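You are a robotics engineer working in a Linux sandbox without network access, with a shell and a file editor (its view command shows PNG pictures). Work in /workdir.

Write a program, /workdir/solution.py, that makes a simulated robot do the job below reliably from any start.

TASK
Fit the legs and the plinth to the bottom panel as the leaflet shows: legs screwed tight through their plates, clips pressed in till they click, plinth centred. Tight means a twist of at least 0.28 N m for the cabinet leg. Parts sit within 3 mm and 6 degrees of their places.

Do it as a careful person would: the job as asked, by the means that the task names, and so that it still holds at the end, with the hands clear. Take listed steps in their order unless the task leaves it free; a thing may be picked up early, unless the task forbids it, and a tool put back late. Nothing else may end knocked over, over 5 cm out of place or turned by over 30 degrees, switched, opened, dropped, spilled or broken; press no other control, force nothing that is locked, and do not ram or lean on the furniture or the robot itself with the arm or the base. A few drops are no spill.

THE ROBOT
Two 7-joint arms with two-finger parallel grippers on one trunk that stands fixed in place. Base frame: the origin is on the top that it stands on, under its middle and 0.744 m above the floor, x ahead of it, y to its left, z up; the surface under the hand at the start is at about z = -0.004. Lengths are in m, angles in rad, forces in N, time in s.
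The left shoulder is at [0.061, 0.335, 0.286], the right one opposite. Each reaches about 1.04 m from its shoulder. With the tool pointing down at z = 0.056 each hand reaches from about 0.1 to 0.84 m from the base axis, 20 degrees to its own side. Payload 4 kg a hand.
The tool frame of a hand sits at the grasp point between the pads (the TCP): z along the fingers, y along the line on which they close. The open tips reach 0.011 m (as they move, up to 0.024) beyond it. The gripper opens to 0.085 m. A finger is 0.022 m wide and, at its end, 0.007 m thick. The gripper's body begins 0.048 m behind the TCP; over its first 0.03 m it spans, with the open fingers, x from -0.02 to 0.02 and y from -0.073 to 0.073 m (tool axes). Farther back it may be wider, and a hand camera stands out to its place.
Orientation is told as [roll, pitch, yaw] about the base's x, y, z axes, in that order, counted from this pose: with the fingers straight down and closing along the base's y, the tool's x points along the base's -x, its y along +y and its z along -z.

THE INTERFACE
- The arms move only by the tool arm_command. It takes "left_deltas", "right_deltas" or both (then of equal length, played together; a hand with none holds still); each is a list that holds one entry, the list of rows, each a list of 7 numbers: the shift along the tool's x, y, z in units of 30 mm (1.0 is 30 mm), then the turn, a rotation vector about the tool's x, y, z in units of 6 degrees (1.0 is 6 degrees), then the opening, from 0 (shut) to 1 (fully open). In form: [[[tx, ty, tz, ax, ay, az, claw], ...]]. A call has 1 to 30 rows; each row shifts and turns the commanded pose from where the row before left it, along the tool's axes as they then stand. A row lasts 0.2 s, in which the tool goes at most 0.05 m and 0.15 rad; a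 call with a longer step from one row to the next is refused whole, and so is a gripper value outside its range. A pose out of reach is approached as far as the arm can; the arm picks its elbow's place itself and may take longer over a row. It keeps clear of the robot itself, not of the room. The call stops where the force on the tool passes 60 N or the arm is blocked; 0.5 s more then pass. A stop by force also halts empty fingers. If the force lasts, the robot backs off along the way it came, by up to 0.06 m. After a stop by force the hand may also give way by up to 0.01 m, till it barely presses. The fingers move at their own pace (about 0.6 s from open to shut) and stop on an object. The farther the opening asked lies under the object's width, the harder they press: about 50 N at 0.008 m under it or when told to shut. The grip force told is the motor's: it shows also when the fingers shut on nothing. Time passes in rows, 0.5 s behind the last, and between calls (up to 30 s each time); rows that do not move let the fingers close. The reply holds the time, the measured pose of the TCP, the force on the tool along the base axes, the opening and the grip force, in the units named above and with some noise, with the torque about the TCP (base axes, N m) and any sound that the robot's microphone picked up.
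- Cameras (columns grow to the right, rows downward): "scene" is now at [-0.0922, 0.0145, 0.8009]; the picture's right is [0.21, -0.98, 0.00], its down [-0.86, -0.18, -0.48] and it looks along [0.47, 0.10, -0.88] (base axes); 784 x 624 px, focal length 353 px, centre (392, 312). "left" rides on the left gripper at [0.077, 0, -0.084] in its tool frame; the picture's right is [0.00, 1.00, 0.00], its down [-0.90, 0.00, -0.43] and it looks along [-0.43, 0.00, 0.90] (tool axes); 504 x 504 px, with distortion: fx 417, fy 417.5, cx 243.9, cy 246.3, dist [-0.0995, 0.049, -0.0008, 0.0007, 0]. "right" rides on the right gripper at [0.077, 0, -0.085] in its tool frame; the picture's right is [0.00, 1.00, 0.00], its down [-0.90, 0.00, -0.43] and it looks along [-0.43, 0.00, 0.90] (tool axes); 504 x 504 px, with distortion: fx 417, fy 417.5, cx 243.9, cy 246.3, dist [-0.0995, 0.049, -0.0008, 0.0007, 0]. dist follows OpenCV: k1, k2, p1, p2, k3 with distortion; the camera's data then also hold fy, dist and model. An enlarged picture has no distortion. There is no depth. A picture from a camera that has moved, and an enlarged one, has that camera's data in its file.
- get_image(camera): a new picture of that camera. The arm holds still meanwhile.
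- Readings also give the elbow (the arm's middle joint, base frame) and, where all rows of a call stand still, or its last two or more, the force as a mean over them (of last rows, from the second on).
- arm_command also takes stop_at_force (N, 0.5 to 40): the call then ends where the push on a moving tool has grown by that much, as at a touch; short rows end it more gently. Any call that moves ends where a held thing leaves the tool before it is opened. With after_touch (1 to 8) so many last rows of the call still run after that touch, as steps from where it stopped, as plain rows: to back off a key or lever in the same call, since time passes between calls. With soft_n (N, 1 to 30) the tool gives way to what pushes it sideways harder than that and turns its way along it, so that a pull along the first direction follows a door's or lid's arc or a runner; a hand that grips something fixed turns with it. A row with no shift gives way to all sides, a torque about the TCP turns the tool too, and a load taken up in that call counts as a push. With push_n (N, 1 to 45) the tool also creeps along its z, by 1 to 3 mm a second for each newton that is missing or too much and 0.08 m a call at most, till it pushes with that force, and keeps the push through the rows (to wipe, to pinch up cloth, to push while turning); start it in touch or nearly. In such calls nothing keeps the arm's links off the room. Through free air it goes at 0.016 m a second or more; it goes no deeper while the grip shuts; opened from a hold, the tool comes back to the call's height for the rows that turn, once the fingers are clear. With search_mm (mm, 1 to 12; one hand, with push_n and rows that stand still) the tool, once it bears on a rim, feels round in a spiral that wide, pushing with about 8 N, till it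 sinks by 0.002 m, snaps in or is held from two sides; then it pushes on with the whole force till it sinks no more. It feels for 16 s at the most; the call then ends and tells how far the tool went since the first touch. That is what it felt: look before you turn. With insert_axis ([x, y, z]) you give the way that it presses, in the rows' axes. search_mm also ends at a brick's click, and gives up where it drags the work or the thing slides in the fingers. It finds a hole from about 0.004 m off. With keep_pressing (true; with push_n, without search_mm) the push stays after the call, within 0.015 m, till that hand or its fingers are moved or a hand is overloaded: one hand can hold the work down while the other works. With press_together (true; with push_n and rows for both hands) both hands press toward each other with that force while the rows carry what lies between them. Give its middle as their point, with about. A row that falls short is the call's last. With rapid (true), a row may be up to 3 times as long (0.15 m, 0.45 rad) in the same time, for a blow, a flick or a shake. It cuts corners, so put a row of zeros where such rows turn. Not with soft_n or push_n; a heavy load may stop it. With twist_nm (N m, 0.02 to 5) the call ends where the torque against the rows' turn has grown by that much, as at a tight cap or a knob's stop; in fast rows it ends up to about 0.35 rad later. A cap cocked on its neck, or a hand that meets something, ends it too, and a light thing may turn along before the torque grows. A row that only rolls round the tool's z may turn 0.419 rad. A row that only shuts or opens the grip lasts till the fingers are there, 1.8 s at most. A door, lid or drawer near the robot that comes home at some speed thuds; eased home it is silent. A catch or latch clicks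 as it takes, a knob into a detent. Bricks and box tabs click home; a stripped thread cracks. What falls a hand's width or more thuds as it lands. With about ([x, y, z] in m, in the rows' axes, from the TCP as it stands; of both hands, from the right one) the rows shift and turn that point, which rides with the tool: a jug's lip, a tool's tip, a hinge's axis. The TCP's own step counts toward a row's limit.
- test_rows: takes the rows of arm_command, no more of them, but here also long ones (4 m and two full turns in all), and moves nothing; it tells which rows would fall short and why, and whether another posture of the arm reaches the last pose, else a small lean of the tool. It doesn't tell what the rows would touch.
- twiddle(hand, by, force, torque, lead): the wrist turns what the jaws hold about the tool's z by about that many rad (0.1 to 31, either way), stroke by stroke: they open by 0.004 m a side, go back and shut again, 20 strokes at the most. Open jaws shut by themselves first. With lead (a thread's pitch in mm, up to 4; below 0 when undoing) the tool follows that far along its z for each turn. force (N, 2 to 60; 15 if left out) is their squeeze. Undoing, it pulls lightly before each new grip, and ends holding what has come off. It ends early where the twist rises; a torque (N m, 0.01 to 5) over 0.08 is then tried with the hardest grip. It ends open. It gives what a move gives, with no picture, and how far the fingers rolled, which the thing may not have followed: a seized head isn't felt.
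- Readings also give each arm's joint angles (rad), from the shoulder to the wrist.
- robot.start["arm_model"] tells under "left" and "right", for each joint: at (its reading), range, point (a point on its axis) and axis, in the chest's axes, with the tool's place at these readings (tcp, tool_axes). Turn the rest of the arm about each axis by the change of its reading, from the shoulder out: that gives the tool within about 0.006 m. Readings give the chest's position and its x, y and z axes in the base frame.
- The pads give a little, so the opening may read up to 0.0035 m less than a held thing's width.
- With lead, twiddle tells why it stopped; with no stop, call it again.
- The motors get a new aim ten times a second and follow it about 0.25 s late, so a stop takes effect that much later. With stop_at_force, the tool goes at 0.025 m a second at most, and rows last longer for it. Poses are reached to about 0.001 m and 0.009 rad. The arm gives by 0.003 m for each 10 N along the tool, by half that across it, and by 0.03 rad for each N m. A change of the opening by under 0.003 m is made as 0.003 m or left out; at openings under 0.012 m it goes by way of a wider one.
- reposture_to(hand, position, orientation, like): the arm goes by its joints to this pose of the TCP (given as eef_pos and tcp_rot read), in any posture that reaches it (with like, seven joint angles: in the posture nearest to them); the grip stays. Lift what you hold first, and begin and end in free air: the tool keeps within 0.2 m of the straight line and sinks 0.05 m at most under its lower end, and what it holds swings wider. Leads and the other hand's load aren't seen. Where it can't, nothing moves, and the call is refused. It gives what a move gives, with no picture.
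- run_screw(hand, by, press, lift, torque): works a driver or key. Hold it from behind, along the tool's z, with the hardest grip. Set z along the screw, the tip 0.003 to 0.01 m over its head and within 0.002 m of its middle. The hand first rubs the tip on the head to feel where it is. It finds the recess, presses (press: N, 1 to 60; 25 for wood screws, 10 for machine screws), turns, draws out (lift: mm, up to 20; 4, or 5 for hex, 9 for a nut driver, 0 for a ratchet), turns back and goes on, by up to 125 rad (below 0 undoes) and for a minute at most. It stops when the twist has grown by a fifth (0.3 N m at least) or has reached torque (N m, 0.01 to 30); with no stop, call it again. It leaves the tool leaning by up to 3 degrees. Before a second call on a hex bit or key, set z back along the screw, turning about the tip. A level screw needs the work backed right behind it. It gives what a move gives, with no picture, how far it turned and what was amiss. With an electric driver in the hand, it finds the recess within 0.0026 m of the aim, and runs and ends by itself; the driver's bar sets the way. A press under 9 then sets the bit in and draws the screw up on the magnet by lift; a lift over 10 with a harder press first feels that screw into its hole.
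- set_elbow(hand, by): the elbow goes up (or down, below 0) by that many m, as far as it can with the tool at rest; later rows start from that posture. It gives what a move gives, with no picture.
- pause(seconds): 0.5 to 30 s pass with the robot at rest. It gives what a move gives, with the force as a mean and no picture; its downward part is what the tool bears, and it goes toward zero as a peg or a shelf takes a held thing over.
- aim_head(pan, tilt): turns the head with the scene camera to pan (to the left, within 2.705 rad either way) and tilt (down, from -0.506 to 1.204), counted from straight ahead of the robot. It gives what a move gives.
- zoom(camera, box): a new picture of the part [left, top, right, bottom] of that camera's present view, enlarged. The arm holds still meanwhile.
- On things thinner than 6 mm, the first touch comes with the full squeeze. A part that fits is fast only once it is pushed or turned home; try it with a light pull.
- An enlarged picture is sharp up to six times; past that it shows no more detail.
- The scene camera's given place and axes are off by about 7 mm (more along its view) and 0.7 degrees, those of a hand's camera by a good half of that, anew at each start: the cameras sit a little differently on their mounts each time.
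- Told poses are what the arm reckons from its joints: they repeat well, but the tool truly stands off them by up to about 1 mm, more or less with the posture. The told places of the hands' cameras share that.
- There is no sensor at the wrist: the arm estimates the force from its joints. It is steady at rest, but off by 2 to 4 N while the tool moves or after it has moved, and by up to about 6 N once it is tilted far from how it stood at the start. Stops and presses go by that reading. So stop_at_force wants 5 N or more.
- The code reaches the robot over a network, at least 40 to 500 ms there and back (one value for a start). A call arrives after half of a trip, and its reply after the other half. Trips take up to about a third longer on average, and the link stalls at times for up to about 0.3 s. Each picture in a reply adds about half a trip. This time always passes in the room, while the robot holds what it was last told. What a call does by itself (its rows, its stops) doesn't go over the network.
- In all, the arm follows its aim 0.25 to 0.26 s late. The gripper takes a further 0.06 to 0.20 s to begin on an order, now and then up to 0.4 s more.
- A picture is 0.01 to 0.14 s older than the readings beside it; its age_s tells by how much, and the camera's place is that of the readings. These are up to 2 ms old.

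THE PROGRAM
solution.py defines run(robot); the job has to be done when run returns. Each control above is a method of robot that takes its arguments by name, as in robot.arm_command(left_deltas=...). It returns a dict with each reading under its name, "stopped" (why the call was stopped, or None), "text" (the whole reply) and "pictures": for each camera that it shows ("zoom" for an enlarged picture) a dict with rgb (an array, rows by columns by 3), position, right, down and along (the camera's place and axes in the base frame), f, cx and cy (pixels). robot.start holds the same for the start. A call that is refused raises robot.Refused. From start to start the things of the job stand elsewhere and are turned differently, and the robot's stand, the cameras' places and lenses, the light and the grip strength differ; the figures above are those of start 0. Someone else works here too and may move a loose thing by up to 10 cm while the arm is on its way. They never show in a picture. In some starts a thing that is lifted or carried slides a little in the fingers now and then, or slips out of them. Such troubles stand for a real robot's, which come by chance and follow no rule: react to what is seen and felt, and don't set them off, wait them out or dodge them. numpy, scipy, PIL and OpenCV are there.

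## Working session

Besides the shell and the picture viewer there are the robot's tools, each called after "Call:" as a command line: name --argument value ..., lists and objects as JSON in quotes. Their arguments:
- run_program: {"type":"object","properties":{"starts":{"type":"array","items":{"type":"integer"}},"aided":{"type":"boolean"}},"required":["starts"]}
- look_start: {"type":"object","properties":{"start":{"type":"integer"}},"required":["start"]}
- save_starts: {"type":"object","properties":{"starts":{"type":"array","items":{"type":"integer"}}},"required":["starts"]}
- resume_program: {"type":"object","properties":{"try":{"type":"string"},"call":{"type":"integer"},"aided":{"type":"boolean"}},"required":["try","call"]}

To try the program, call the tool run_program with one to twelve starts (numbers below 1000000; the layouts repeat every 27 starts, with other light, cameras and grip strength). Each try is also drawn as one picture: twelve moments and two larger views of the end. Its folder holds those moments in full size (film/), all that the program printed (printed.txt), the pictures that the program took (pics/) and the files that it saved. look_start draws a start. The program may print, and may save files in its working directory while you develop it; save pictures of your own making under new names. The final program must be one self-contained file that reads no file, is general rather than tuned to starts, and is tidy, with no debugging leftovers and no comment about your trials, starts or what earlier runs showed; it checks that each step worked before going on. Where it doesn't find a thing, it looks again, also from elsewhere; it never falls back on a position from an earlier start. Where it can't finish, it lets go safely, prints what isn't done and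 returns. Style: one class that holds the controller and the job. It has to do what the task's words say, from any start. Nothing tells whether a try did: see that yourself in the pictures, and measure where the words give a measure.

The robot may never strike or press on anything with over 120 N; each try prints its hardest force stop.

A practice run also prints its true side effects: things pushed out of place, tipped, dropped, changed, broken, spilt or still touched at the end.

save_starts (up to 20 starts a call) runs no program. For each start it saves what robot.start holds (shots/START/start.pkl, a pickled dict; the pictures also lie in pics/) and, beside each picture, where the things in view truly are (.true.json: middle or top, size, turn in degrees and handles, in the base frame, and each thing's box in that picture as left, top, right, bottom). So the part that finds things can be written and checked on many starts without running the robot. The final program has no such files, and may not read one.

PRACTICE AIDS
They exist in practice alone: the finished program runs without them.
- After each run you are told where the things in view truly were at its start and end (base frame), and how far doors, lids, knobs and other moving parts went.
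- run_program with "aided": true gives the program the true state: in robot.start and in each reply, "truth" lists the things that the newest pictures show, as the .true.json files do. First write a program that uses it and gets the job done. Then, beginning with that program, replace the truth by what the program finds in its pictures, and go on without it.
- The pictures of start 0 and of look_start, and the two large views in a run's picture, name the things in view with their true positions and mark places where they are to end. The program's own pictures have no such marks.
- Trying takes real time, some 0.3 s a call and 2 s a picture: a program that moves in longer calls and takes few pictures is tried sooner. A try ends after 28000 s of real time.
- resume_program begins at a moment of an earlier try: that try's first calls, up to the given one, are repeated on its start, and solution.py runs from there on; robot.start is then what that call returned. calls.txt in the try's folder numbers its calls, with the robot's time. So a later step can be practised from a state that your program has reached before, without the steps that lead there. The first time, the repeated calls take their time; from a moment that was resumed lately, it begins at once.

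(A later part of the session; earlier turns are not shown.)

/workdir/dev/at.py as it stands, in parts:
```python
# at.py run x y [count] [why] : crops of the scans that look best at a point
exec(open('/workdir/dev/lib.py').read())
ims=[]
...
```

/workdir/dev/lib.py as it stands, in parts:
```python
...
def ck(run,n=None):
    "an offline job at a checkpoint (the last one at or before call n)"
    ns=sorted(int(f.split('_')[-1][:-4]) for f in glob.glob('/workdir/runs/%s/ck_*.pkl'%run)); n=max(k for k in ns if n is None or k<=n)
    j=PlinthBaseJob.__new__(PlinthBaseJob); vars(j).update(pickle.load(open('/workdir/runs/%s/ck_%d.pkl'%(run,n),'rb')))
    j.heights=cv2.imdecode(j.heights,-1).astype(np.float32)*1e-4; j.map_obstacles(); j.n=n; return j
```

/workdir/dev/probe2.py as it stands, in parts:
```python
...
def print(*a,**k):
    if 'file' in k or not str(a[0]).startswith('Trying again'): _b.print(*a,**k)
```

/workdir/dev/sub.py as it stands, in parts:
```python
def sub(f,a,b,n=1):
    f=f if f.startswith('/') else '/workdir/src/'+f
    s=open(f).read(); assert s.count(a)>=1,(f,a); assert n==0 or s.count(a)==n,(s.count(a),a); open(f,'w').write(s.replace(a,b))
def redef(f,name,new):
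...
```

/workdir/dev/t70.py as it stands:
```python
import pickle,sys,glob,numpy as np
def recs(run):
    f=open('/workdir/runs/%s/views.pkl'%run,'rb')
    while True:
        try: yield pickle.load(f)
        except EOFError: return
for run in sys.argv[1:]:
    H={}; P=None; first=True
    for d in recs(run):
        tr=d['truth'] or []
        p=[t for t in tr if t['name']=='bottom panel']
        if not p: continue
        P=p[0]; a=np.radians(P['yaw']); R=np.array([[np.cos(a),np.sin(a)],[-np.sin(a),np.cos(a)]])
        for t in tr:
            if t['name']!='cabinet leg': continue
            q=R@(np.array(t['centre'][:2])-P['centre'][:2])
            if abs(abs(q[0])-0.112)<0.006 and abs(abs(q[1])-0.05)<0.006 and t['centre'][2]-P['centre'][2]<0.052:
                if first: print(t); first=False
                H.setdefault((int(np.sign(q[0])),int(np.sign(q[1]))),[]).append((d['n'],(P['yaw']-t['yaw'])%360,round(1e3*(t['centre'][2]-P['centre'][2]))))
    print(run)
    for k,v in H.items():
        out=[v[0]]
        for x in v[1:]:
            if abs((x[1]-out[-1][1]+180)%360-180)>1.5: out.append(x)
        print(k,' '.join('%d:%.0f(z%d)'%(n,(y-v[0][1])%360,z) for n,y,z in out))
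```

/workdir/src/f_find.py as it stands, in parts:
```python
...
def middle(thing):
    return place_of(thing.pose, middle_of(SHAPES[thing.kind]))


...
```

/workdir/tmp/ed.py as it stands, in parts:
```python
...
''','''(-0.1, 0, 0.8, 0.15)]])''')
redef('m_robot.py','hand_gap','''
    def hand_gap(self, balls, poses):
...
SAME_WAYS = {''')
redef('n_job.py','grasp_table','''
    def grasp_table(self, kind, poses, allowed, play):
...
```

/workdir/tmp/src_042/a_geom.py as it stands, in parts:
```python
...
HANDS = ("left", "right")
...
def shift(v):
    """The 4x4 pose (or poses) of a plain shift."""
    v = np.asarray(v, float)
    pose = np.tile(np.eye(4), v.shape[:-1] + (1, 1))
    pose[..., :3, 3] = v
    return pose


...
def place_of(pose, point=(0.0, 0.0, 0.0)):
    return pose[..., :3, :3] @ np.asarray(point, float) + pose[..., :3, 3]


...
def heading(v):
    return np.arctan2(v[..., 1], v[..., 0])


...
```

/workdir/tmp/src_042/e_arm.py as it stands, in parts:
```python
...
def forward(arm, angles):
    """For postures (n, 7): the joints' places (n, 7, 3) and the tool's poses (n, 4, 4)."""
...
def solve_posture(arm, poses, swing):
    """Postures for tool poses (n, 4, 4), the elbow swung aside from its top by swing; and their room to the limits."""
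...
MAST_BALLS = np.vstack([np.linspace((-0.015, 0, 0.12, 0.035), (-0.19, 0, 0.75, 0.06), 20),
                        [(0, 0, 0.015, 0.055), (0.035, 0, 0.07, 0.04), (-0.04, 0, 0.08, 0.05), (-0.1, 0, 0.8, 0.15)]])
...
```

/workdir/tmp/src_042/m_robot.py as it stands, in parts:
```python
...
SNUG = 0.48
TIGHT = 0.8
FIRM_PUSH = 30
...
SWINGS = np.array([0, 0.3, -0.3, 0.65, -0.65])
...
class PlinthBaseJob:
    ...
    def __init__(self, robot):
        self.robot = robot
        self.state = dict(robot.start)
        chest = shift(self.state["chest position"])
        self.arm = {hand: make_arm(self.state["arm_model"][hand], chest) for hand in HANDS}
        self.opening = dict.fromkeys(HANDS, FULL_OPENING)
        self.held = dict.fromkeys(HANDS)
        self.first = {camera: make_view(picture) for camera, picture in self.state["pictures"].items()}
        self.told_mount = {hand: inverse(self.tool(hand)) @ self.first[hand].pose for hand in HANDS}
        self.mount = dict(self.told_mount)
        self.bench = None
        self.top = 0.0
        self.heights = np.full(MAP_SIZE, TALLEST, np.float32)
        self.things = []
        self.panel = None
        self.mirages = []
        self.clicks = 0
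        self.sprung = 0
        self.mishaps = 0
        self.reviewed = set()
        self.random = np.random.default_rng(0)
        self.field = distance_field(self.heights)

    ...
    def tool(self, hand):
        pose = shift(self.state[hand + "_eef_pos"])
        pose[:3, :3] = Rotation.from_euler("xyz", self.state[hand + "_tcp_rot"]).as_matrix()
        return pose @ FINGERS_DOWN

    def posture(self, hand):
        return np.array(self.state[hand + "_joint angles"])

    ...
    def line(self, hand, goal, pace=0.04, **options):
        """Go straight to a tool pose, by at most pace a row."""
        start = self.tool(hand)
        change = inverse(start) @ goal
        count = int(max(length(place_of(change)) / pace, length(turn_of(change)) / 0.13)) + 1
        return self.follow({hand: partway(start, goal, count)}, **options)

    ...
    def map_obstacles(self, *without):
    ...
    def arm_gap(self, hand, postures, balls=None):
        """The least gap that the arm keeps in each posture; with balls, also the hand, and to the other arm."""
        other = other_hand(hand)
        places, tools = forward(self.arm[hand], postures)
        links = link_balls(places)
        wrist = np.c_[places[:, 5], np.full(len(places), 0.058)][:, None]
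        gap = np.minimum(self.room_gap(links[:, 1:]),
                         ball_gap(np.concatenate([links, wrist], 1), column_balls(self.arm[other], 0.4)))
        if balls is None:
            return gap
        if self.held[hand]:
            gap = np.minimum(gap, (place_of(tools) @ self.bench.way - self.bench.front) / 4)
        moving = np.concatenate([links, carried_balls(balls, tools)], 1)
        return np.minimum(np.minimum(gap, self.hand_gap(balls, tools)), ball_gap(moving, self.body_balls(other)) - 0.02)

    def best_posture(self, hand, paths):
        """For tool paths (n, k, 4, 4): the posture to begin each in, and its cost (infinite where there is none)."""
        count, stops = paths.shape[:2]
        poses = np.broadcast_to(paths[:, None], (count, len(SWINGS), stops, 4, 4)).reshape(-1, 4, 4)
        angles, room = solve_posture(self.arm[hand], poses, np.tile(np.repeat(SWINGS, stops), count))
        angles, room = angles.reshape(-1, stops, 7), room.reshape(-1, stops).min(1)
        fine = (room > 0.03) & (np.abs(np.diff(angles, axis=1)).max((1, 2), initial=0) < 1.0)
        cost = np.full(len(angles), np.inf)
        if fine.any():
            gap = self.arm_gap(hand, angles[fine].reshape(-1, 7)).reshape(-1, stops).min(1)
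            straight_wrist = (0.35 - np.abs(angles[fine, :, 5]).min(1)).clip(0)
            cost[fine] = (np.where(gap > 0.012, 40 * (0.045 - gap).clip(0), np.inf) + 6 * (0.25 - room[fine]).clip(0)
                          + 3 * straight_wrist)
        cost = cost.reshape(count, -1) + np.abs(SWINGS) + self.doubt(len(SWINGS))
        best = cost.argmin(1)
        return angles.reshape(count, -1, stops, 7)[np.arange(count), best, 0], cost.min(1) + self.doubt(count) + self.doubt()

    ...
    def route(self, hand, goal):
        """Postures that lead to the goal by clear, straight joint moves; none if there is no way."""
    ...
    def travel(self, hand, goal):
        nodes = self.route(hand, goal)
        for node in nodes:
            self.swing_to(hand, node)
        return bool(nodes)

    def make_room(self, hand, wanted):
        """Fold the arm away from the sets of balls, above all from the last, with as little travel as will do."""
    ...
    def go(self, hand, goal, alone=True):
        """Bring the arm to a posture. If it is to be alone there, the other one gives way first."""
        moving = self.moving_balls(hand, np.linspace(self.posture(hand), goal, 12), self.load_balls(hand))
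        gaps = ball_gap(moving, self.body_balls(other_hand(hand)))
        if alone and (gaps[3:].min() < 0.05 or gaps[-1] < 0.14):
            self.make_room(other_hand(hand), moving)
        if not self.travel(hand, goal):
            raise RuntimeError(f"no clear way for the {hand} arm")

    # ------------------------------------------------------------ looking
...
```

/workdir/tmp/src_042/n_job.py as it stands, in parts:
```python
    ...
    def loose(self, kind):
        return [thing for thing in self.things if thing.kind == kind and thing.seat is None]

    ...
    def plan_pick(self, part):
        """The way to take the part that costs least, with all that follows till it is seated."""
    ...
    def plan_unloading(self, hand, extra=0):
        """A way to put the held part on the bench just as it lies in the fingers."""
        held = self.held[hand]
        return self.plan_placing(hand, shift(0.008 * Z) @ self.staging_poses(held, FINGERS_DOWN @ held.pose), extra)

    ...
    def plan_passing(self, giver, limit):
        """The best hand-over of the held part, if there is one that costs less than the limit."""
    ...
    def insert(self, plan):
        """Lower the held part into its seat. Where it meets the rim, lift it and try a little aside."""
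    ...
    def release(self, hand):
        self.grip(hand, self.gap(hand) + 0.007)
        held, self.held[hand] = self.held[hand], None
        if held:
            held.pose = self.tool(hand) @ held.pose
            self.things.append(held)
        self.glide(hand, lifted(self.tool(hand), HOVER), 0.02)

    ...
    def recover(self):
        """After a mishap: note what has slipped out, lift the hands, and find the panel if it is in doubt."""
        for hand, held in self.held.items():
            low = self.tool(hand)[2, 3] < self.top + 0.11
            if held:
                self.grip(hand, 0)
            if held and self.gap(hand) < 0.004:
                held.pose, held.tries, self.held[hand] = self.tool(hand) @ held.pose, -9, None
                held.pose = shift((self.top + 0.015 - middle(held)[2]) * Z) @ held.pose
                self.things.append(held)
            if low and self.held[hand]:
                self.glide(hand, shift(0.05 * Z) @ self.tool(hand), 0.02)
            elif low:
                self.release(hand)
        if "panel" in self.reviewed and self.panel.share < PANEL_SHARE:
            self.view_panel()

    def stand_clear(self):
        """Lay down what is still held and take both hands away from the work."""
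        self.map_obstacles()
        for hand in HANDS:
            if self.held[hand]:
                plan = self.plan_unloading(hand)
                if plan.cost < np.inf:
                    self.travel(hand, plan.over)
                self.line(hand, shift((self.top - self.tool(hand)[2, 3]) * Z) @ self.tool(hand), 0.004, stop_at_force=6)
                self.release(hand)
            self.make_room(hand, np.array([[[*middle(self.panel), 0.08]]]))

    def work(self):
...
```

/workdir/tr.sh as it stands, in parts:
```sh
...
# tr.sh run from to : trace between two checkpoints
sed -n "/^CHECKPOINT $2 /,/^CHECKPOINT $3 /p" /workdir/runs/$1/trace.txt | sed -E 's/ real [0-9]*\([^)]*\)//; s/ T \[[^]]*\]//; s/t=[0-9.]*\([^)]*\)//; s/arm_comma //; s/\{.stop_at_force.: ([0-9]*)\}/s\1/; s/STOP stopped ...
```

```bash
cd /workdir && cat > dev/t71.py <<'EOF'
import re,sys,numpy as np
np.set_printoptions(linewidth=200,suppress=True)
def rows(L):
    out=[]
    for l in L:
        m=re.match(r'\s+#(\d+) .* arm_comma (.) p (\[.*?\]) F (\[.*?\]) T (\[.*?\]) w ([\d.]+) ([\d.]+)',l)
        if m: out.append((int(m[1]),m[2],eval(m[3]),eval(m[4]),eval(m[5]),float(m[6]),float(m[7])))
    return out
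def pr(R):
    print(R[0][0],R[-1][1],'grip',R[-3][6]); print(' Tz',' '.join('%.2f'%r[4][2]+('o' if r[6]<5 else '') for r in R).replace('0.','.'))
    print(' F',np.round(np.mean([r[3] for r in R[-12:-2]],0),1),np.round(np.mean([r[3] for r in R[3:10]],0),1),'Txy',np.round(np.mean([r[4][:2] for r in R[3:10]],0),2))
for run in sys.argv[1:]:
    t=open('/workdir/runs/%s/trace.txt'%run).read(); print(run)
    for blk in t.split('> tighten')[1:]:
        L=blk.split('CHECKPOINT')[0].split('\n'); k=max(i for i,l in enumerate(L) if l.startswith('stroke'))
        pr(rows(L[:k+2])[-26:])
    for blk in t.split('EVAL')[-1].split('\ntwist')[1:]:
        R=rows(blk.split('UNDO')[0].split('\n')); R=[r for r in R if r[1]==R[-1][1]]; print('undo',end=' '); pr(R[-33:])
EOF
python3 dev/t71.py 043_start108 043_start104 043_start100
```

```text
043_start108
414 l grip 51.7
 Tz -.13o -.27 -.11 -.59 .60 .40 .41 .62 .51 .15 .48 .92 .40 .62 .73 -.07o -.09o -.36 -.19 .45 .39 .93 .64 .68 1.15 -.13o
 F [ 1.4 -1.7  1.6] [ 1.7 -1.3  2.2] Txy [-0.05  0.26]
489 l grip 52.1
 Tz -.05o -.05 .01 .00o -.03o -.11o -.11 .00 -.06o -.02o -.11o -.11 -.15 -.31 -.29 .07 -.16 .26 .53 .55 .75 .89 .88 .20 .95 -.10o
 F [ 3.1 -0.6  2.2] [0.3 0.1 1.2] Txy [0.03 0.02]
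577 r grip 51.6
 Tz -.07 -.32 .34 .50 .41 .52 -.18 -.02 -.10 .16 .68 .72 .85 1.10 -.01o -.12o -.05 .17 .29 .08 .59 .97 .84 1.15 .76 .08o
 F [-1.  -0.5  2.4] [-1.3 -0.3  0.6] Txy [ 0.34 -0.21]
648 r grip 51.9
 Tz .15o .01o .06 .09 .02o .04o -.20o -.15 .07 -.02o -.03o -.01 .15 .09o .07o -.03o -.03 .05 .09 .30 .67 .87 .68 1.06 1.09 -.03o
 F [-0.8 -0.4  0.4] [ 0.2 -1.3  1.6] Txy [0.4  0.07]
undo 923 l grip 50.1
 Tz .11o -.03 .10 -.07 -.95 -1.12 -1.14 -1.11 -1.01 -.90 -.80 -.64 -.46 -.87 -.49 -.66 -.37 -.26 -.23 -.24 -.29 .21 -.26 -.11 -.15 -.05 -.07 -.07 -.12 -.14 -.13 -.15 -.08o
 F [ 0.6  0.3 -3.6] [-1.5  4.5  2.6] Txy [-0.14  0.08]
undo 981 r grip 51.8
 Tz -.13o -.07 -.28 -.36 -.53 -.24 -.46 -.28 -.27 -.37 -.21 -.18 -.23 -.10 .02 -.09 -.01 -.15 -.17 -.02 -.08 -.08 -.26 -.12 -.04 -.12 -.15 -.10 -.25 -.29 -.10 -.02 -.04o
 F [ 0.3 -1.4  0.8] [ 0.7 -3.   2.7] Txy [0.42 0.28]
043_start104
427 r grip 35.9
 Tz .06o .10 .07 .02o -.02o -.01o -.01 -.10 -.11o -.05o .00o .00 .04 -.01o -.12o -.20o -.13 .13 -.15 -.11 .45 .87 .71 .86 .87 .00o
 F [-1.2 -1.   0.1] [-0.3 -1.5  0.5] Txy [ 0.34 -0.04]
502 l grip 36.0
 Tz .03o .04o .07 .01 -.11o -.09o -.08o -.10 .15 .04o -.07o -.15o -.01 .05 .03 .07 .50 .45 .58 .60 .42 .67 .59 .77 .76 .02o
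 F [ 1.5 -1.8  0.6] [-0.5 -1.2  1.2] Txy [ 0.1  -0.06]
590 l grip 35.0
 Tz .01 -.01 .45 .53 .50 .36 .49 .65 .64 .56 .58 .59 .39 .40 .02o .02o -.17 -.04 .12 .53 .64 .72 .86 .89 1.00 .08o
 F [ 0.5 -2.5 -0.4] [ 1.6 -3.2  0.4] Txy [ 0.23 -0.03]
664 r grip 35.7
 Tz -.06o -.13o -.23o -.16 .05 .02o -.14o -.18o -.16 -.21 -.25o -.07o -.12o -.16 -.03 .13 .47 .44 .49 .62 .44 .74 .74 .80 .73 .00o
 F [-0.7  0.9  0.3] [-0.7 -1.5  0.8] Txy [ 0.15 -0.06]
undo 397 l grip 0.0
 Tz .14o .12o .11o .13o .04o -.09o .03o -.04o -.06o
 F [ 1.  -1.4 -0.4] [ 0.5 -0.9 -0.7] Txy [ 0.17 -0.08]
undo 500 l grip 0.0
 Tz .02 .02o .03o .04o .07 .01 -.11o -.09o -.08o -.10 .15 .04o -.07o -.15o -.01 .05 .03 .07 .50 .45 .58 .60 .42 .67 .59 .77 .76 .02o -.01o .02o -.03o -.08o -.07o
 F [ 1.6 -1.2 -0. ] [-0.  -1.3  0.1] Txy [ 0.16 -0.05]
undo 588 l grip 0.1
 Tz .06o .07 .01 -.01 .45 .53 .50 .36 .49 .65 .64 .56 .58 .59 .39 .40 .02o .02o -.17 -.04 .12 .53 .64 .72 .86 .89 1.00 .08o .00o .11o -.08o -.16o -.08o
 F [ 1.1 -2.7 -0.6] [ 0.9 -3.1  0.4] Txy [ 0.29 -0.04]
undo 790 l grip 0.0
 Tz .10o .07o .04 -.06 -.06 .11 .01 .07 .02 .11 .27 .14 .03 .00o .06o -.06o .03o -.03o -.05o .15o .07o .06 -.02 .14 .19 -.01 .26 .19 .09o -.02o -.11o .00o -.03o
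 F [-1.2 -0.1  7.4] [ 0.8 -0.3  0.4] Txy [0.06 0.09]
undo 854 r grip 35.8
 Tz -.19o -.13 -.49 -.14 -.38 -.11 -.09 -.03 -.17 -.22 -.06 -.17 -.04 -.07 -.06 -.18 -.19 -.08 -.20 -.16 -.13 -.09 -.11 -.03 -.12 -.03 -.05 -.04 -.04 .08 .05 .02 .07o
 F [-0.4 -2.1 -0.8] [-0.9 -1.9  0.3] Txy [ 0.15 -0.23]
undo 899 l grip 36.4
 Tz .01o .12o .15o .18 -.23 -.22 -.25 -.16 -.11 -.15 -.05 -.09 .04 -.05 -.07 -.05 .06 .01 .04 -.01 .09 .07 .09o
 F [ 0.8 -0.8 -1.2] [-0.9 -0.1 -1.1] Txy [0.12 0.06]
undo 954 l grip 35.3
 Tz .14o -.03 -.27 -.40 -.35 -.58 -.68 -.07 -.52 -.44 .00 -.09 -.05 -.03 .03 -.17 -.04 -.06 .05 -.14 -.12 .00 .05 -.01 -.09 -.07 -.06 -.04 .01 .03 -.08 -.07 -.10o
 F [ 0.9 -1.1 -1.1] [ 0.2  1.9 -1.3] Txy [-0.01  0.14]
043_start100
466 l grip 33.6
 Tz -.11o -.13 -.05 -.05 .41 .13 .37 .50 .54 .58 .37 .36 .55 .68 -.02o .06o -.29 .04 .12 .61 .81 .71 .91 .96 .92 -.04o
 F [-0.1  0.3  2.9] [ 1.1 -0.3  3. ] Txy [-0.2  -0.12]
538 l grip 33.6
 Tz .01 -.01o -.07o -.16o -.09 .00 -.02o -.18o -.14o -.12 .08 .02o -.19o -.19o -.16 -.10 -.41 -.07 .06 .49 .69 .53 .45 .80 .77 -.11o
 F [1.7 1.5 2.6] [1.  1.2 0.9] Txy [-0.35  0.15]
626 r grip 32.7
 Tz .22 .17 .30 .61 .67 .64 .61 .71 .75 .90 .80 .84 .66 .06o .07o .30 .12 .20 .61 .65 .66 .87 .89 .88 1.11 .09o
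 F [-0.9 -0.6  0.6] [-2.1 -0.4 -0.2] Txy [-0.06 -0.13]
713 r grip 33.6
 Tz .11 .16 .28 .51 .47 .30 .29 .72 .83 .77 .76 .54 .48 .55 .71 .14o .17o .48 .08 .65 1.01 1.10 1.15 1.17 1.07 .24o
 F [-0.4  1.  -0.4] [-0.3  0.7  0.5] Txy [-0.02  0.07]
undo 1109 l grip 33.8
 Tz .05o .11 -.28 -.56 -.26 -.31 -.16 -.21 -.36 -.07 -.20 -.13 -.11 -.17 -.21 -.06 -.23 -.09 -.11 -.18 -.12 .04 -.04 -.03 -.17 -.13 -.01 -.09 -.16 -.21 -.23 -.20 -.27o
 F [-0.   1.   1.8] [-1.9  1.   0.8] Txy [-0.21 -0.17]
undo 1166 r grip 33.7
 Tz .41o .35 .08 -.11 .14 .11 .19 .03 .12 .06 .15 .07 .04 .12 .10 .04 .04 .05 .03 .03 .04 .11 .05 .10 .11 .12 .08 .10 .11 .09 .12 .15 .21o
 F [ 0.  -0.6 -0.5] [ 1.5 -0.5 -0. ] Txy [-0.26  0.18]
```

```bash
cd /workdir && ls -t dev/e4*.py; for r in 034 035 036 037 039; do echo "== $r"; cat runs/${r}_start70/printed.txt | cut -c1-260 | head -14; grep -v "^ *#\|view\|^>" runs/${r}_start70/trace.txt | wc -l; done; cat dev/e43.py; grep -l twiddle runs/*/trace.txt; grep -h twiddle runs/*/trace.txt | sed -E 's/ real [0-9]*\([^)]*\)//' | cut -c1-420 | head -6
```

```text
dev/e43.py
dev/e42.py
dev/e41.py
dev/e40.py
dev/e4.py
== 034
Trying again: no way to take the plinth to a seat
Trying again: no way to take the plinth to a seat
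Trying again: no way to take the plinth to a seat
Trying again: reposture_to was refused: it found no way there; nothing moved
All parts are fitted.
EVAL  plate xy1.8 z0 leg xy1.8 z0 clip xy1.4 z0 plinth xy1.7 z0
67
== 035
0.20:held0.012 0.28:held0.046 0.35:GAVE0.176
0.20:GAVE0.172
0.20:GAVE0.177
0.20:held0.009 0.28:GAVE0.172
22
== 036
{'name': 'cabinet leg', 'centre': [0.285, 0.011, 0.051], 'size': [0.042, 0.042, 0.096], 'yaw': -115.0, 'tilt': 0, 'foot_top_z': [0.003, 0.099]}
12
== 037
0 0.02 thud
clock: 1497.0
left_eef_pos: [0.3746, -0.0281, 0.1026]
left_tcp_rot: [0.007, 0.005, -3.038]
left_force: [-2.1, 1.0, 0.2]
left_mean force: [1.38, -2.36, 0.54]
left_wrist_torque: [-1.82, -0.5, -0.12]
left_opening: 0.0413
left_grasp_force: 79.2
left_joint angles: [1.021, 0.628, 0.265, 1.712, -0.213, 0.82, -0.763]
left_elbow: [0.1952, 0.121, 0.6251]
right_eef_pos: [0.2896, -0.2387, 0.1056]
right_tcp_rot: [0.0, -0.525, 2.2
20
== 039
20
def run(robot):
    j=restore(robot,'033_start70',738); j.mishaps=0; j.view_panel()
    F=open('curve.txt','w',buffering=1)
    for k,leg in enumerate(j.seated('leg')[1:4]):
        stroke,hold=j.plan_tightening(leg); h=stroke.hand; o=hold.hand
        j.reach_with_both(stroke,hold); j.grip(o,hold.width+SLACK); start=j.tool(h); cmd=0; b=j.twist(h)
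        def about(a): return j.tool(h)@inverse(stroke.grasp)@turn(Z,-a)@stroke.grasp
        def yaw():
            T=j.call('zoom',camera=h,box=[0,0,504,504])['truth']
            y=[min((t for t in T if t['name']==n),key=lambda t:length(np.array(t['centre'])-middle(leg)),default={'yaw':np.nan})['yaw'] for n in('cabinet leg','bottom panel')]
            return y[0]-y[1]
        y0=yaw()
        def say(ph): print(k,ph,'%.3f %.4f %.2f'%(cmd,-turn_of(j.tool(h)@inverse(start))[2],j.twist(h)-b),(y0-yaw()+90)%180-90,'%.2f'%(j.twist(h)-b),file=F)
        j.take_hold(stroke); say(0)
        for i in range(22): j.follow({h:[about(0.025)]}); cmd+=0.025; say(0)
        for i in range(6): j.call('pause',seconds=1); say(1)
        j.grip(h,stroke.width+0.014); say(2); j.call('pause',seconds=20); say(2)
        j.take_hold(stroke); say(3)
        for i in range(10): j.follow({h:[about(0.025)]}); cmd+=0.025; say(3)
        j.grip(h,stroke.width+0.014); say(2); j.take_hold(stroke); say(4)
        for i in range(34): j.follow({h:[about(-0.025)]}); cmd-=0.025; say(4)
        j.grip(h,stroke.width+0.014); j.glide(h,about(-cmd))
        j.glide(h,lifted(j.tool(h),HOVER)); j.release(hold.hand); j.view_panel()
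runs/014_start2/trace.txt
runs/015_start2/trace.txt
runs/016_start2/trace.txt
   #196 t=321.4(+49.6) twiddle l p [0.2479, -0.0428, 0.1076] F [-2.0, -1.5, -0.5] T [0.32, -0.3, 0.1] w 0.0616 0.0 {'by': 12, 'lead': 1.25, 'torque': 0.4}  {'fingers rolled': 12.008, 'strokes': 5}
   #198 t=374.3(+52.9) twiddle l p [0.2486, -0.0427, 0.1064] F [-1.5, -1.0, -0.4] T [0.02, -0.3, -0.01] w 0.062 0.1 {'by': 12, 'lead': 1.25, 'torque': 0.4} STOP the twist at the wrist rose to the torque asked for {'fingers rolled': 7.645, 'strokes': 5}
   #200 t=386.6(+12.3) twiddle l p [0.2504, -0.0426, 0.1069] F [-1.6, -0.9, -0.7] T [0.2, -0.35, 0.13] w 0.0612 0.2 {'by': 12, 'lead': 1.25, 'torque': 0.4} STOP the twist at the wrist rose to the torque asked for {'fingers rolled': 0.035, 'strokes': 2}
   #233 t=459.5(+25.2) twiddle r p [0.3424, -0.0731, 0.0988] F [1.1, 1.1, 0.6] T [-0.28, 0.12, 0.18] w 0.0 35.6 {'by': 31, 'lead': 1.25, 'torque': 0.4} STOP the grip shut on nothing {'fingers rolled': 4.887, 'strokes': 2}
   #235 t=461.7(+2.2) twiddle r p [0.3424, -0.0731, 0.0988] F [1.2, 1.1, 0.8] T [-0.27, 0.14, 0.19] w 0.0 35.7 {'by': 31, 'lead': 1.25, 'torque': 0.4} STOP the jaws are shut, and hold nothing {'fingers rolled': 0.0, 'strokes': 0}
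   #237 t=463.9(+2.2) twiddle r p [0.3424, -0.0731, 0.0988] F [1.4, 1.3, 0.9] T [-0.3, 0.16, 0.19] w 0.0 34.7 {'by': 31, 'lead': 1.25, 'torque': 0.4} STOP the jaws are shut, and hold nothing {'fingers rolled': 0.0, 'strokes': 0}
```

```bash
cd /workdir && python3 - <<'EOF'
import numpy as np
D=np.loadtxt('runs/039_start70/curve.txt')
for k in range(3):
    for ph in (0,3,4):
        d=D[(D[:,0]==k)&(D[:,1]==ph)]
        if len(d): print(k,ph,' '.join('%.0f:%.1f'%(r[5],(r[4]+r[6])/2) for r in d))
EOF
python3 dev/t70.py 033_start70 039_start70 014_start2 | grep -v "^{"; cat runs/037_start70/printed.txt | grep -v "^left\|^right\|^chest\|^head\|^clock" | cut -c1-300 | head -20; cat dev/e42.py
```

```text
0 0 0:0.1 0:0.1 0:0.2 1:0.3 1:0.1 2:0.6 4:0.2 4:0.7 5:0.4 7:0.4 8:0.6 8:0.8 9:0.8 10:0.6 11:0.8 12:0.8 13:0.8 14:1.1 14:1.1 15:0.9 16:0.9 17:1.0 18:1.0
0 3 21:0.1 20:0.4 21:0.4 21:0.7 21:0.9 21:0.5 21:0.9 22:0.8 22:1.0 22:1.1 23:1.0
0 4 23:0.2 23:0.8 23:0.6 23:0.3 23:0.2 23:0.0 24:-0.3 23:-0.5 23:-0.9 23:-0.3 23:-0.7 22:-0.5 22:-1.0 21:-1.1 20:-1.2 19:-1.2 17:-1.0 16:-1.0 14:-1.0 12:-0.9 10:-0.8 9:-0.8 5:-0.6 2:-0.6 -1:-0.1 -3:-0.3 -5:0.0 -6:0.1 -7:-0.1 -9:-0.1 -10:-0.1 -12:-0.2 -13:-0.2 -15:-0.0 -16:-0.1
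1 0 0:0.0 1:0.1 2:0.1 4:0.2 5:0.2 7:0.3 8:0.3 9:0.2 10:0.4 12:0.2 13:0.3 14:0.4 16:0.6 16:0.6 17:0.5 19:0.6 20:0.8 21:0.7 23:0.7 24:0.9 25:0.9 26:0.9 28:0.9
1 3 29:-0.0 30:0.1 29:0.8 30:1.2 30:0.8 31:1.3 33:1.1 34:1.4 35:1.3 36:1.4 38:1.2
1 4 38:-0.0 38:-0.2 38:-1.1 38:-0.9 37:-1.3 36:-1.6 35:-1.4 33:-1.2 32:-1.5 31:-1.2 29:-1.2 28:-1.3 26:-1.4 25:-1.1 23:-1.1 21:-1.0 19:-1.0 17:-0.8 16:-0.8 14:-0.8 13:-0.7 11:-0.6 9:-0.5 7:-0.5 6:-0.4 4:-0.3 3:-0.4 1:-0.4 0:-0.2 -2:-0.3 -3:-0.3 -5:-0.2 -6:-0.3 -8:-0.3 -9:-0.3
2 0 0:0.1 1:0.4 1:0.5 2:0.6 3:0.8 4:0.9 6:0.7 7:0.7 8:1.0 10:0.8 11:0.9 12:1.2 13:1.1 14:1.0 15:1.3 16:1.3 17:1.2 18:1.4 19:1.2 20:1.6 21:1.4 22:1.6 23:1.7
2 3 25:0.0 26:0.9 25:1.4 26:1.5 27:2.0 26:1.7 27:1.8 27:1.6 27:1.6 27:1.8 28:1.7
2 4 28:0.2 28:0.1 28:-0.7 27:-1.1 28:-1.1 27:-1.1 27:-1.6 26:-1.0 26:-1.3 24:-1.8 23:-1.2 21:-1.4 20:-1.6 18:-1.0 17:-0.8 14:-1.3 13:-1.1 12:-1.2 10:-0.5 8:-0.5 7:-0.8 6:-0.6 4:-0.6 3:-0.6 1:-0.7 0:-0.6 -2:-0.6 -3:-0.5 -5:-0.4 -7:-0.3 -8:-0.2 -9:-0.3 -11:-0.2 -13:-0.2 -14:-0.2
033_start70
(-1, 1) 98:0(z48) 136:13(z44)
(1, -1) 108:0(z48) 143:7(z44)
(1, 1) 118:0(z48) 150:9(z44) 157:5(z44)
(-1, -1) 128:0(z48) 157:20(z44)
039_start70
(-1, -1) 0:0(z44) 27:346(z44)
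(-1, 1) 0:0(z44)
(1, 1) 0:0(z44) 20:352(z44) 27:355(z44)
(1, -1) 0:0(z44) 13:344(z44)
014_start2
(1, 1) 9:0(z47) 12:327(z45) 13:10(z43) 14:15(z43)
0 0.02 thud
def run(robot):
    j=restore(robot,'033_start70',738); j.mishaps=0; j.view_panel()
    F=open('curve.txt','w',buffering=1)
    for k,leg in enumerate(j.seated('leg')[:3]):
        stroke,hold=j.plan_tightening(leg); h=stroke.hand; o=hold.hand
        j.reach_with_both(stroke,hold); j.take_hold(hold)
        def about(a): return j.tool(h)@inverse(stroke.grasp)@turn(Z,-a)@stroke.grasp
        j.glide(h,about(-stroke.arc)); start=j.tool(h); cmd=0
        def yaw():
            T=j.call('zoom',camera=h,box=[0,0,504,504])['truth']
            return min((t for t in T if t['name']=='cabinet leg'),key=lambda t:length(np.array(t['centre'])-middle(leg)),default={'yaw':0})['yaw']
        j.take_hold(stroke); y0=y=yaw(); n=0
        for i in range(int(2*stroke.arc/0.02)):
            j.follow({h:[about(0.02)]}); cmd+=0.02; heard=j.state.pop('heard',None)
            if i%10==9: y=yaw()
            print(k,'%.3f %.4f %.2f %.3f'%(cmd,-turn_of(j.tool(h)@inverse(start))[2],j.state[h+'_wrist_torque'][2],np.radians((y0-y+20)%360-20)),j.state[h+'_grasp_force'],j.gap(h),file=F)
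            if heard: print(k,cmd,heard); n=max(n,1)
            n+=n>0
            if n>8: break
        if k==0: print(j.call('pause',seconds=2)['text'][:420])
        j.grip(h,stroke.width+0.014); j.glide(h,about(stroke.arc-cmd))
        j.glide(h,lifted(j.tool(h),HOVER)); j.release(hold.hand); j.view_panel()
```

```bash
cd /workdir && python3 - <<'EOF'
import sys; sys.path.insert(0,'dev')
from sub import *
sub('m_robot.py','TIGHT = 0.8','TIGHT = 0.95')
sub('n_job.py','[0] * 6','[0] * 8')
EOF
./ev.sh 043_start90 | head -16 | cut -c1-170; sed -n "/^CHECKPOINT 169 /,/^CHECKPOINT 213 /p" runs/043_start90/trace.txt | sed -E 's/ real [0-9]*\([^)]*\)//; s/ F \[[^]]*\] T \[[^]]*\]//; s/t=[0-9.]*//; s/arm_comma //; s/ pics.*//; s/^ *//; s/, / /g' | grep -v "^view" | cut -c1-190 | tail -42; sed -n 40,60p dev/lib.py
```

```text
#0 plate
62 plate @0.47,0.154 0.72/1.16 pick l 0.4/0.4
78 plate insert (0.2 0.0 -0.2)
91 plate @0.561,0.161 0.71/1.08 pick r 0.2/0.2
107 plate insert (0.0 -0.2 -0.7)
120 plate @0.418,0.34 0.65/0.98 pick l 0.1/0.1
135 plate insert (-0.0 0.0 -0.6)
150 plate @0.052,0.189 0.77/1.08 pick r 0.8/0.8
169 plate insert !! stopped (right hand): the held thing left the tool; the c
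172 plate @0.091,0.18 0.07/0.10 !! the plate is not where it was
186 plate @0.038,0.226 0.53/0.90 pick r 4.0/10.3
206 plate [inf 26 10] hand_over !! no clear way for the right arm
209 plate [inf 24 12] hand_over !! no clear way for the right arm
211 plate [inf 21 13] hand_over !! no clear way for the right arm
213 plate [inf 19 14] hand_over !! no clear way for the right arm
215 plate [inf 15 16] hand_over !! no clear way for the right arm
#200 (+3.5) reposture r p [0.027 0.2232 0.0908] w 0.0624 0.1 dq 0.94 off 0.00 q [ 2.53  1.08  0.75  1.6   0.45  0.76 -2.08]  
before grasp p=(0.1 0.3 -0.0) r=(0.0 0.1 1.1) 0.69
#202 (+1.0) r p [0.0279 0.2204 0.0587] w 0.0624 0.0   
before grasp p=(0.1 0.4 -0.0) r=(0.0 0.1 1.1) 0.50
#204 (+2.8) r p [0.0276 0.2225 0.0229] w 0.0624 0.0 {'stop_at_force': 9}  
#205 (+1.6) r p [0.027 0.2229 0.0244] w 0.0481 59.8   
#206 (+2.4) r p [0.0271 0.2233 0.1027] w 0.0481 60.1   
CHECKPOINT 206 plate
> advance plate
> deliver right
in hand p=(2.0 1.8 1.5) r=(-5.2 0.3 6.9) 0.72
deliver inf 26.504925854078085 10.877453172765751
> hand_over 
FAIL hand_over no clear way for the right arm
FAIL deliver no clear way for the right arm
FAIL advance no clear way for the right arm
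> recover
#208 (+20.2) r p [0.0271 0.2232 0.1028] w 0.0447 63.1   
#209 (+1.2) r p [0.0273 0.2228 0.1528] w 0.0447 63.4   
CHECKPOINT 209 plate
> advance plate
> deliver right
in hand p=(3.8 0.3 1.8) r=(-2.5 -1.6 7.6) 0.75
deliver inf 24.01854466083487 12.696075724159575
> hand_over 
FAIL hand_over no clear way for the right arm
FAIL deliver no clear way for the right arm
FAIL advance no clear way for the right arm
> recover
#211 (+20.4) r p [0.0272 0.2229 0.1524] w 0.0447 62.4   
CHECKPOINT 211 plate
> advance plate
> deliver right
in hand p=(1.4 -2.9 -0.5) r=(-0.3 -0.0 0.2) 0.77
deliver inf 21.769088119015812 13.155920821989097
> hand_over 
FAIL hand_over no clear way for the right arm
FAIL deliver no clear way for the right arm
FAIL advance no clear way for the right arm
> recover
#213 (+20.7) r p [0.0272 0.2229 0.1524] w 0.0447 62.3   
CHECKPOINT 213 plate
    j.state.update(d['state']); j.bench=d['bench']; j.top=d['top']; j.mount=d['mount']; j.told_mount=d['told']
    j.things=[SimpleNamespace(**p) for p in d['parts']]; j.held={h:(SimpleNamespace(**x) if x else None) for h,x in d['held'].items()}
    return j
KIND={'bottom panel':'panel','leg plate':'plate','cabinet leg':'leg','plinth clip':'clip','plinth board':'plinth'}
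def centre_of(kind): c=SHAPES[kind].corners; return (c.min(0)+c.max(0))/2
def upright_truth(t): k=KIND[t['name']]; return shift(t['centre'])@turn(Z,np.radians(t['yaw']))@shift(-centre_of(k))
DATA=sorted([os.path.basename(r) for r in glob.glob('/workdir/runs/01[012]_start*') if not r.endswith(('010_start0','011_start23'))],key=lambda r:int(r.split('start')[1]))
def scans_of(run):
    R=records(run)[9:]; S=[[unpack(d) for d in R[i:i+3]] for i in range(0,len(R)-2,3)]
    return [s for s in S if s[0].pose[2,3]>0.36],[s for s in S if s[0].pose[2,3]<=0.36],R[0]['bench'],all_truth(run)
def map_image(H,bench,u,truth=(),k=330):
    g=np.moveaxis(np.mgrid[0:int(0.8*k),0:int(1.5*k)],0,-1)/k
    P=(bench.back-g[...,:1])*bench.way+(u+0.75-g[...,1:])*bench.along
    im=cv2.applyColorMap((np.sqrt(H[cell_of(P)].clip(0)/0.28)*255).astype(np.uint8),cv2.COLORMAP_TURBO)
    for t in truth:
        c=np.array(t['centre'])
        if KIND.get(t['name']) in('plate','leg','clip'): cv2.circle(im,(int((u+0.75-c@bench.along)*k),int((bench.back-c@bench.way)*k)),3,(255,255,255),1)
    return im
def all_truth(run):
    tr=pickle.load(open('/workdir/runs/'+run+'/truth.pkl','rb')) if os.path.exists('/workdir/runs/'+run+'/truth.pkl') else []
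    for f in glob.glob('/workdir/shots/%d/pics/*.true.json'%(int(run.split('start')[1])%27)): tr+=json.load(open(f))['things']
```

View /workdir/runs/043_start90/film.png

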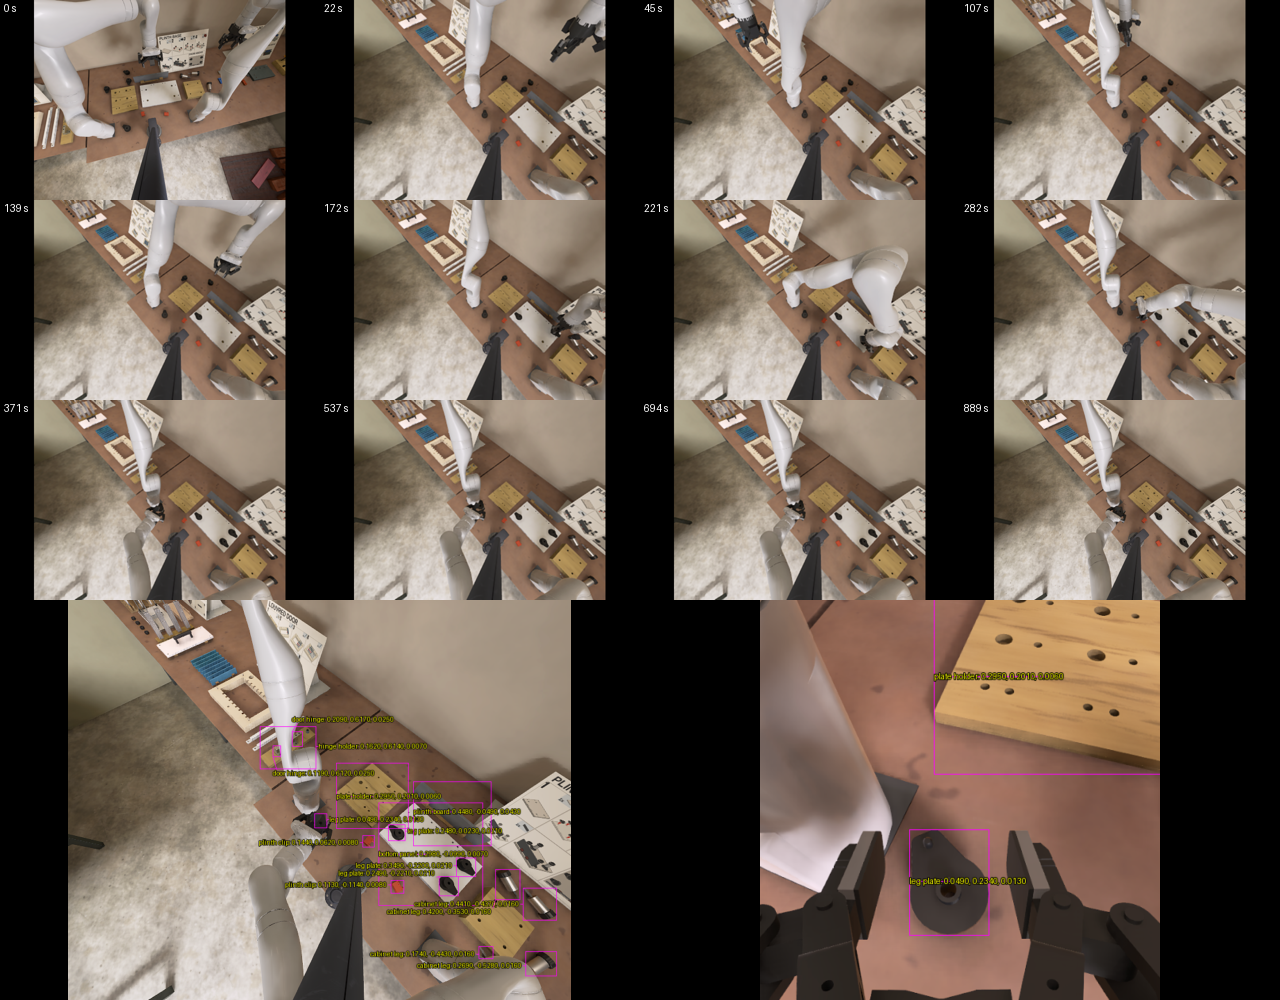

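```bash
cd /workdir && grep -n "def ck" -A8 dev/lib.py; grep -n "MAST_BALLS =" -A2 src/*.py; grep -n "def make_arm" -A14 src/e_arm.py; python3 - <<'EOF'
import sys; sys.path.insert(0,'dev')
from sub import *
sub('m_robot.py','''            gap = np.minimum(gap, (place_of(tools) @ self.bench.way - self.bench.front) / 4)
''','''            # What is carried stays over the bench, unless that has left the arm no way.
            gap = np.minimum(gap, (place_of(tools) @ self.bench.way - self.bench.front + 0.15 * self.cornered) / 4)
''')
sub('m_robot.py','''        if not self.travel(hand, goal):
            raise RuntimeError(f"no clear way for the {hand} arm")
''','''        self.cornered = 0 if self.travel(hand, goal) else self.cornered + 1
        if self.cornered:
            raise RuntimeError(f"no clear way for the {hand} arm")
''')
sub('m_robot.py','''        self.mishaps = 0
''','''        self.mishaps = 0
        self.cornered = 0
''')
EOF
```

```text
104:def ck(run,n=None):
105-    "an offline job at a checkpoint (the last one at or before call n)"
106-    ns=sorted(int(f.split('_')[-1][:-4]) for f in glob.glob('/workdir/runs/%s/ck_*.pkl'%run)); n=max(k for k in ns if n is None or k<=n)
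107-    j=PlinthBaseJob.__new__(PlinthBaseJob); vars(j).update(pickle.load(open('/workdir/runs/%s/ck_%d.pkl'%(run,n),'rb')))
108-    j.heights=cv2.imdecode(j.heights,-1).astype(np.float32)*1e-4; j.map_obstacles(); j.n=n; return j
src/e_arm.py:97:MAST_BALLS = np.vstack([np.linspace((-0.015, 0, 0.12, 0.035), (-0.19, 0, 0.75, 0.06), 20),
src/e_arm.py-98-                        [(0, 0, 0.015, 0.055), (0.035, 0, 0.07, 0.04), (-0.04, 0, 0.08, 0.05), (-0.1, 0, 0.8, 0.15)]])
src/e_arm.py-99-# The room round the fingers that the robot itself keeps free of its columns.
13:def make_arm(model, chest):
14-    """The arm's joint axes and tool pose with all joints at zero, where it stands straight up."""
15-    pose, points, axes = chest, [], []
16-    for at, point, axis in zip(model["at"], np.array(model["point"]), unit(np.array(model["axis"]))):
17-        points.append(place_of(pose, point))
18-        axes.append(pose[:3, :3] @ axis)
19-        pose = pose @ shift(point) @ turn(axis, -at) @ shift(-point)
20-    tool = shift(model["tcp"])
21-    tool[:3, :3] = Rotation.from_matrix(np.transpose(model["tool_axes"])).as_matrix()
22-    low, high = np.transpose(model["range"])
23-    return SimpleNamespace(points=np.array(points), axes=np.array(axes), tool=pose @ tool, low=low, high=high,
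24-                           sense=np.sign(np.sum(axes, 1)))
25-
26-
27-def forward(arm, angles):
```

```bash
cd /workdir && grep -n "def heading" -A3 src/a_geom.py; python3 - <<'EOF'
import sys; sys.path.insert(0,'dev')
from sub import *
sub('m_robot.py','''            straight_wrist = (0.35 - np.abs(angles[fine, :, 5]).min(1)).clip(0)
            cost[fine] = (np.where(gap > 0.012, 40 * (0.045 - gap).clip(0), np.inf) + 6 * (0.25 - room[fine]).clip(0)
                          + 3 * straight_wrist)
''','''            straight_wrist = (0.35 - np.abs(angles[fine, :, 5]).min(1)).clip(0)
            behind_mast = angles[fine, 0, 0] * arm.sense[0] / heading(MAST_BALLS[8, :3] - arm.points[0]) > 1
            cost[fine] = (np.where(gap > 0.012, 40 * (0.045 - gap).clip(0), np.inf) + 6 * (0.25 - room[fine]).clip(0)
                          + 3 * straight_wrist + 6 * behind_mast)
''')
sub('m_robot.py','''        count, stops = paths.shape[:2]
''','''        arm, (count, stops) = self.arm[hand], paths.shape[:2]
''')
sub('m_robot.py','''solve_posture(self.arm[hand], poses, np.tile(np.repeat(SWINGS''','''solve_posture(arm, poses, np.tile(np.repeat(SWINGS''')
sub('/workdir/dev/lib.py','j.map_obstacles(); j.n=n; return j','j.map_obstacles(); j.n=n; vars(j).setdefault("cornered",0); return j')
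EOF
cat > dev/t72.py <<'EOF'
exec(open('/workdir/dev/lib.py').read())
log=lambda *a:None
j=ck('043_start90',209); j.mishaps=3
h=j.held['right']; print(j.bench.front, place_of(j.tool('right'))@j.bench.way, j.posture('right'))
p=j.plan_passing('right',30)
for c in range(5):
    j.cornered=c; t=time.time(); n=j.route('right',p.offer); print(c,len(n),'%.1f'%(time.time()-t),[np.round(place_of(forward(j.arm['right'],q[None])[1][0]),2) for q in n])
k=ck('043_start90',206); home=k.held['right'].home
j=ck('043_start90',186); part=j.loose('plate')[0]; part.pose=home
log=print
p=j.plan_pick(part); print(p.over)
EOF
OMP_NUM_THREADS=1 python3 dev/t72.py
```

```text
64:def heading(v):
65-    return np.arctan2(v[..., 1], v[..., 0])
66-
67-
-0.08899999999999963 0.042775240922284324 [ 2.536  0.965  0.773  1.581  0.461  0.862 -1.99 ]
0 0 14.4 []
1 0 14.4 []
2 0 14.4 []
3 5 2.1 [array([-0.33, -0.23,  0.46]), array([-0.13, -0.2 ,  1.26]), array([-0.07, -0.15,  1.26]), array([ 0.4 , -0.12,  0.46]), array([0.32, 0.13, 0.2 ])]
4 5 2.0 [array([-0.33, -0.23,  0.46]), array([-0.13, -0.2 ,  1.26]), array([-0.07, -0.15,  1.26]), array([ 0.4 , -0.12,  0.46]), array([0.32, 0.13, 0.2 ])]
pick plan left 5.5 of 11.7 w48 [0. 0. 0.] p=[-4.77  4.   -7.79] r=[-154.77   56.33   41.47]
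[ 1.4021  0.4414  0.      2.4237 -0.142   0.8332  0.104 ]
```

```bash
cd /workdir && python3 - <<'EOF'
import sys; sys.path.insert(0,'dev')
from sub import *
sub('m_robot.py','0.15 * self.cornered','0.25 * self.cornered')
redef('n_job.py','stand_clear','''
    def unload(self, hand):
        """Lay down what the hand holds: on a free place if it can get there, else where it is."""
        plan = self.plan_unloading(hand)
        if plan.cost < np.inf:
            self.travel(hand, plan.over)
        self.line(hand, shift((self.top - self.tool(hand)[2, 3]) * Z) @ self.tool(hand), 0.004, stop_at_force=6)
        self.release(hand)

    def stand_clear(self):
        """Lay down what is still held and take both hands away from the work."""
        self.map_obstacles()
        for hand in HANDS:
            if self.held[hand]:
                self.unload(hand)
            self.make_room(hand, np.array([[[*middle(self.panel), 0.08]]]))
''')
sub('n_job.py','''            elif low:
                self.release(hand)
''','''            elif low:
                self.release(hand)
            elif self.held[hand] and self.cornered > 6:
                self.unload(hand)
''')
EOF
./ev.sh 043_start100 | sed -n '/^[789][0-9][0-9] \|^10[0-9][0-9] /p' | cut -c1-170; ./tr.sh 043_start100 918 948 150 | grep -v "^view"
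```

```text
750 clip @0.195,0.043 0.71/1.06 pick r 2.0/3.3
767 clip insert (-0.0 -0.0 -0.3)
782 clip @0.392,0.268 0.70/1.18 pick l 3.7/8.9
800 clip [inf 9 6] hand_over
813 clip insert
819 clip insert (0.1 0.7 9.7) (0.1 0.7 9.4) (1.7 1.0 9.6) (0.6 1.9 9.5) (-1.9 2.6 9.4) (-1.3 0.2 9.7) (-0.3 -1.1 9.7) (0.7 -0.0 9.5) (3.0 1.1 9.5) (0.8 3.6 9.4) (-2.1 3.8
911 clip review
918 clip press !! the clip has been moved
930 clip press !! the clip did not click
948 clip review !! a clip is not in its seat
969 clip shift_panel
969 clip shift_panel
969 clip shift_panel
969 clip shift_panel
969 clip shift_panel
969 clip shift_panel
969 clip @0.294,0.153 0.70/1.05 pick r 3.6/11.4
985 clip [inf 13 13] hand_over
988 clip [inf 14 13] hand_over
999 clip insert (0.3 0.1 0.5)
1015 plinth @0.537,0.116 0.80/1.31 pick l 0.1/0.1 !! stopped in row 5 (left hand): the held thing left the too
1032 plinth @0.539,0.116 0.82/1.38 pick l 0.6/1.7
1049 plinth insert (-0.7 0.2 -2.2)
1068 plinth review
1075 plinth centre
1090 plinth review
1097 plinth centre
1097 end EVAL  plate xy0.9 z0 leg xy0.7 z0 clip xy0.6 z0 plinth xy0.7 6.3 left 1.2 6.1 right 1.2
CHECKPOINT 918 clip
#919  r p [0.354 0.1088 0.2835] F [0.2 -0.7 0.2] w 0.0269 0.1   
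before grasp p=(0.5 0.7 0.0) r=(-0.0 -0.0 -1.0) 0.30
FAIL press the clip has been moved
FAIL advance the clip has been moved
#925  l p [0.3631 0.1197 0.2871] F [-0.3 1.1 1.6] w 0.0851 0.0   
#927  l p [0.3127 0.12 0.2845] F [-0.3 0.1 0.5] w 0.0851 0.1   
#929  l p [0.3642 0.0688 0.284] F [-1.1 -1.2 1.8] w 0.0851 0.0   
panel p=(-0.1 -0.6 1.8) r=(0.0 0.0 0.1) 0.87
CHECKPOINT 930 clip
#931  r p [0.426 -0.1738 0.4627] F [0.4 -1.4 -0.5] w 0.0 27.1   
before grasp p=(0.5 -1.2 -0.0) r=(0.0 0.0 -0.8) 0.46
#935  r p [0.2769 0.1587 0.1063] F [0.9 0.6 0.4] w 0.0 27.3   
before grasp p=(0.6 -1.2 -0.0) r=(0.0 0.0 -0.9) 0.32
#937  r p [0.2758 0.1592 0.0707] F [0.2 0.7 -0.4] w 0.0 27.0 s9  
#938  r p [0.2749 0.1595 0.0662] F [0.3 -0.5 -0.1] w 0.0 26.9 s6 STOP 
#939  r p [0.2754 0.1592 0.0662] F [-1.2 -2.3 6.6] w 0.0 24.1   
#940  r p [0.2754 0.1591 0.0661] F [-1.2 -3.0 11.6] w 0.0 24.1   
#941  r p [0.2746 0.1593 0.066] F [-1.9 -3.6 16.4] w 0.0 24.2   
#942  r p [0.2728 0.1597 0.0656] F [-4.1 -2.1 23.1] w 0.0 23.8   
#943  r p [0.2695 0.1609 0.0649] F [-6.6 -0.9 26.1] w 0.0 23.8   
#944  r p [0.2742 0.1563 0.0556] F [3.7 -1.0 15.6] w 0.0 23.8   
#945  r p [0.2746 0.1562 0.0555] F [1.5 -3.5 23.0] w 0.0 23.8   
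#946  r p [0.275 0.1563 0.0557] F [1.2 0.1 0.6] w 0.0 27.0 {'stop_at_force': 26.6} STOP 
#947  r p [0.2747 0.1562 0.0562] F [0.6 0.5 3.4] w 0.008 0.0   
#948  r p [0.2746 0.1539 0.13] F [-0.2 0.4 -0.8] w 0.008 0.1   
FAIL press the clip did not click
FAIL advance the clip did not click
CHECKPOINT 948 clip
```

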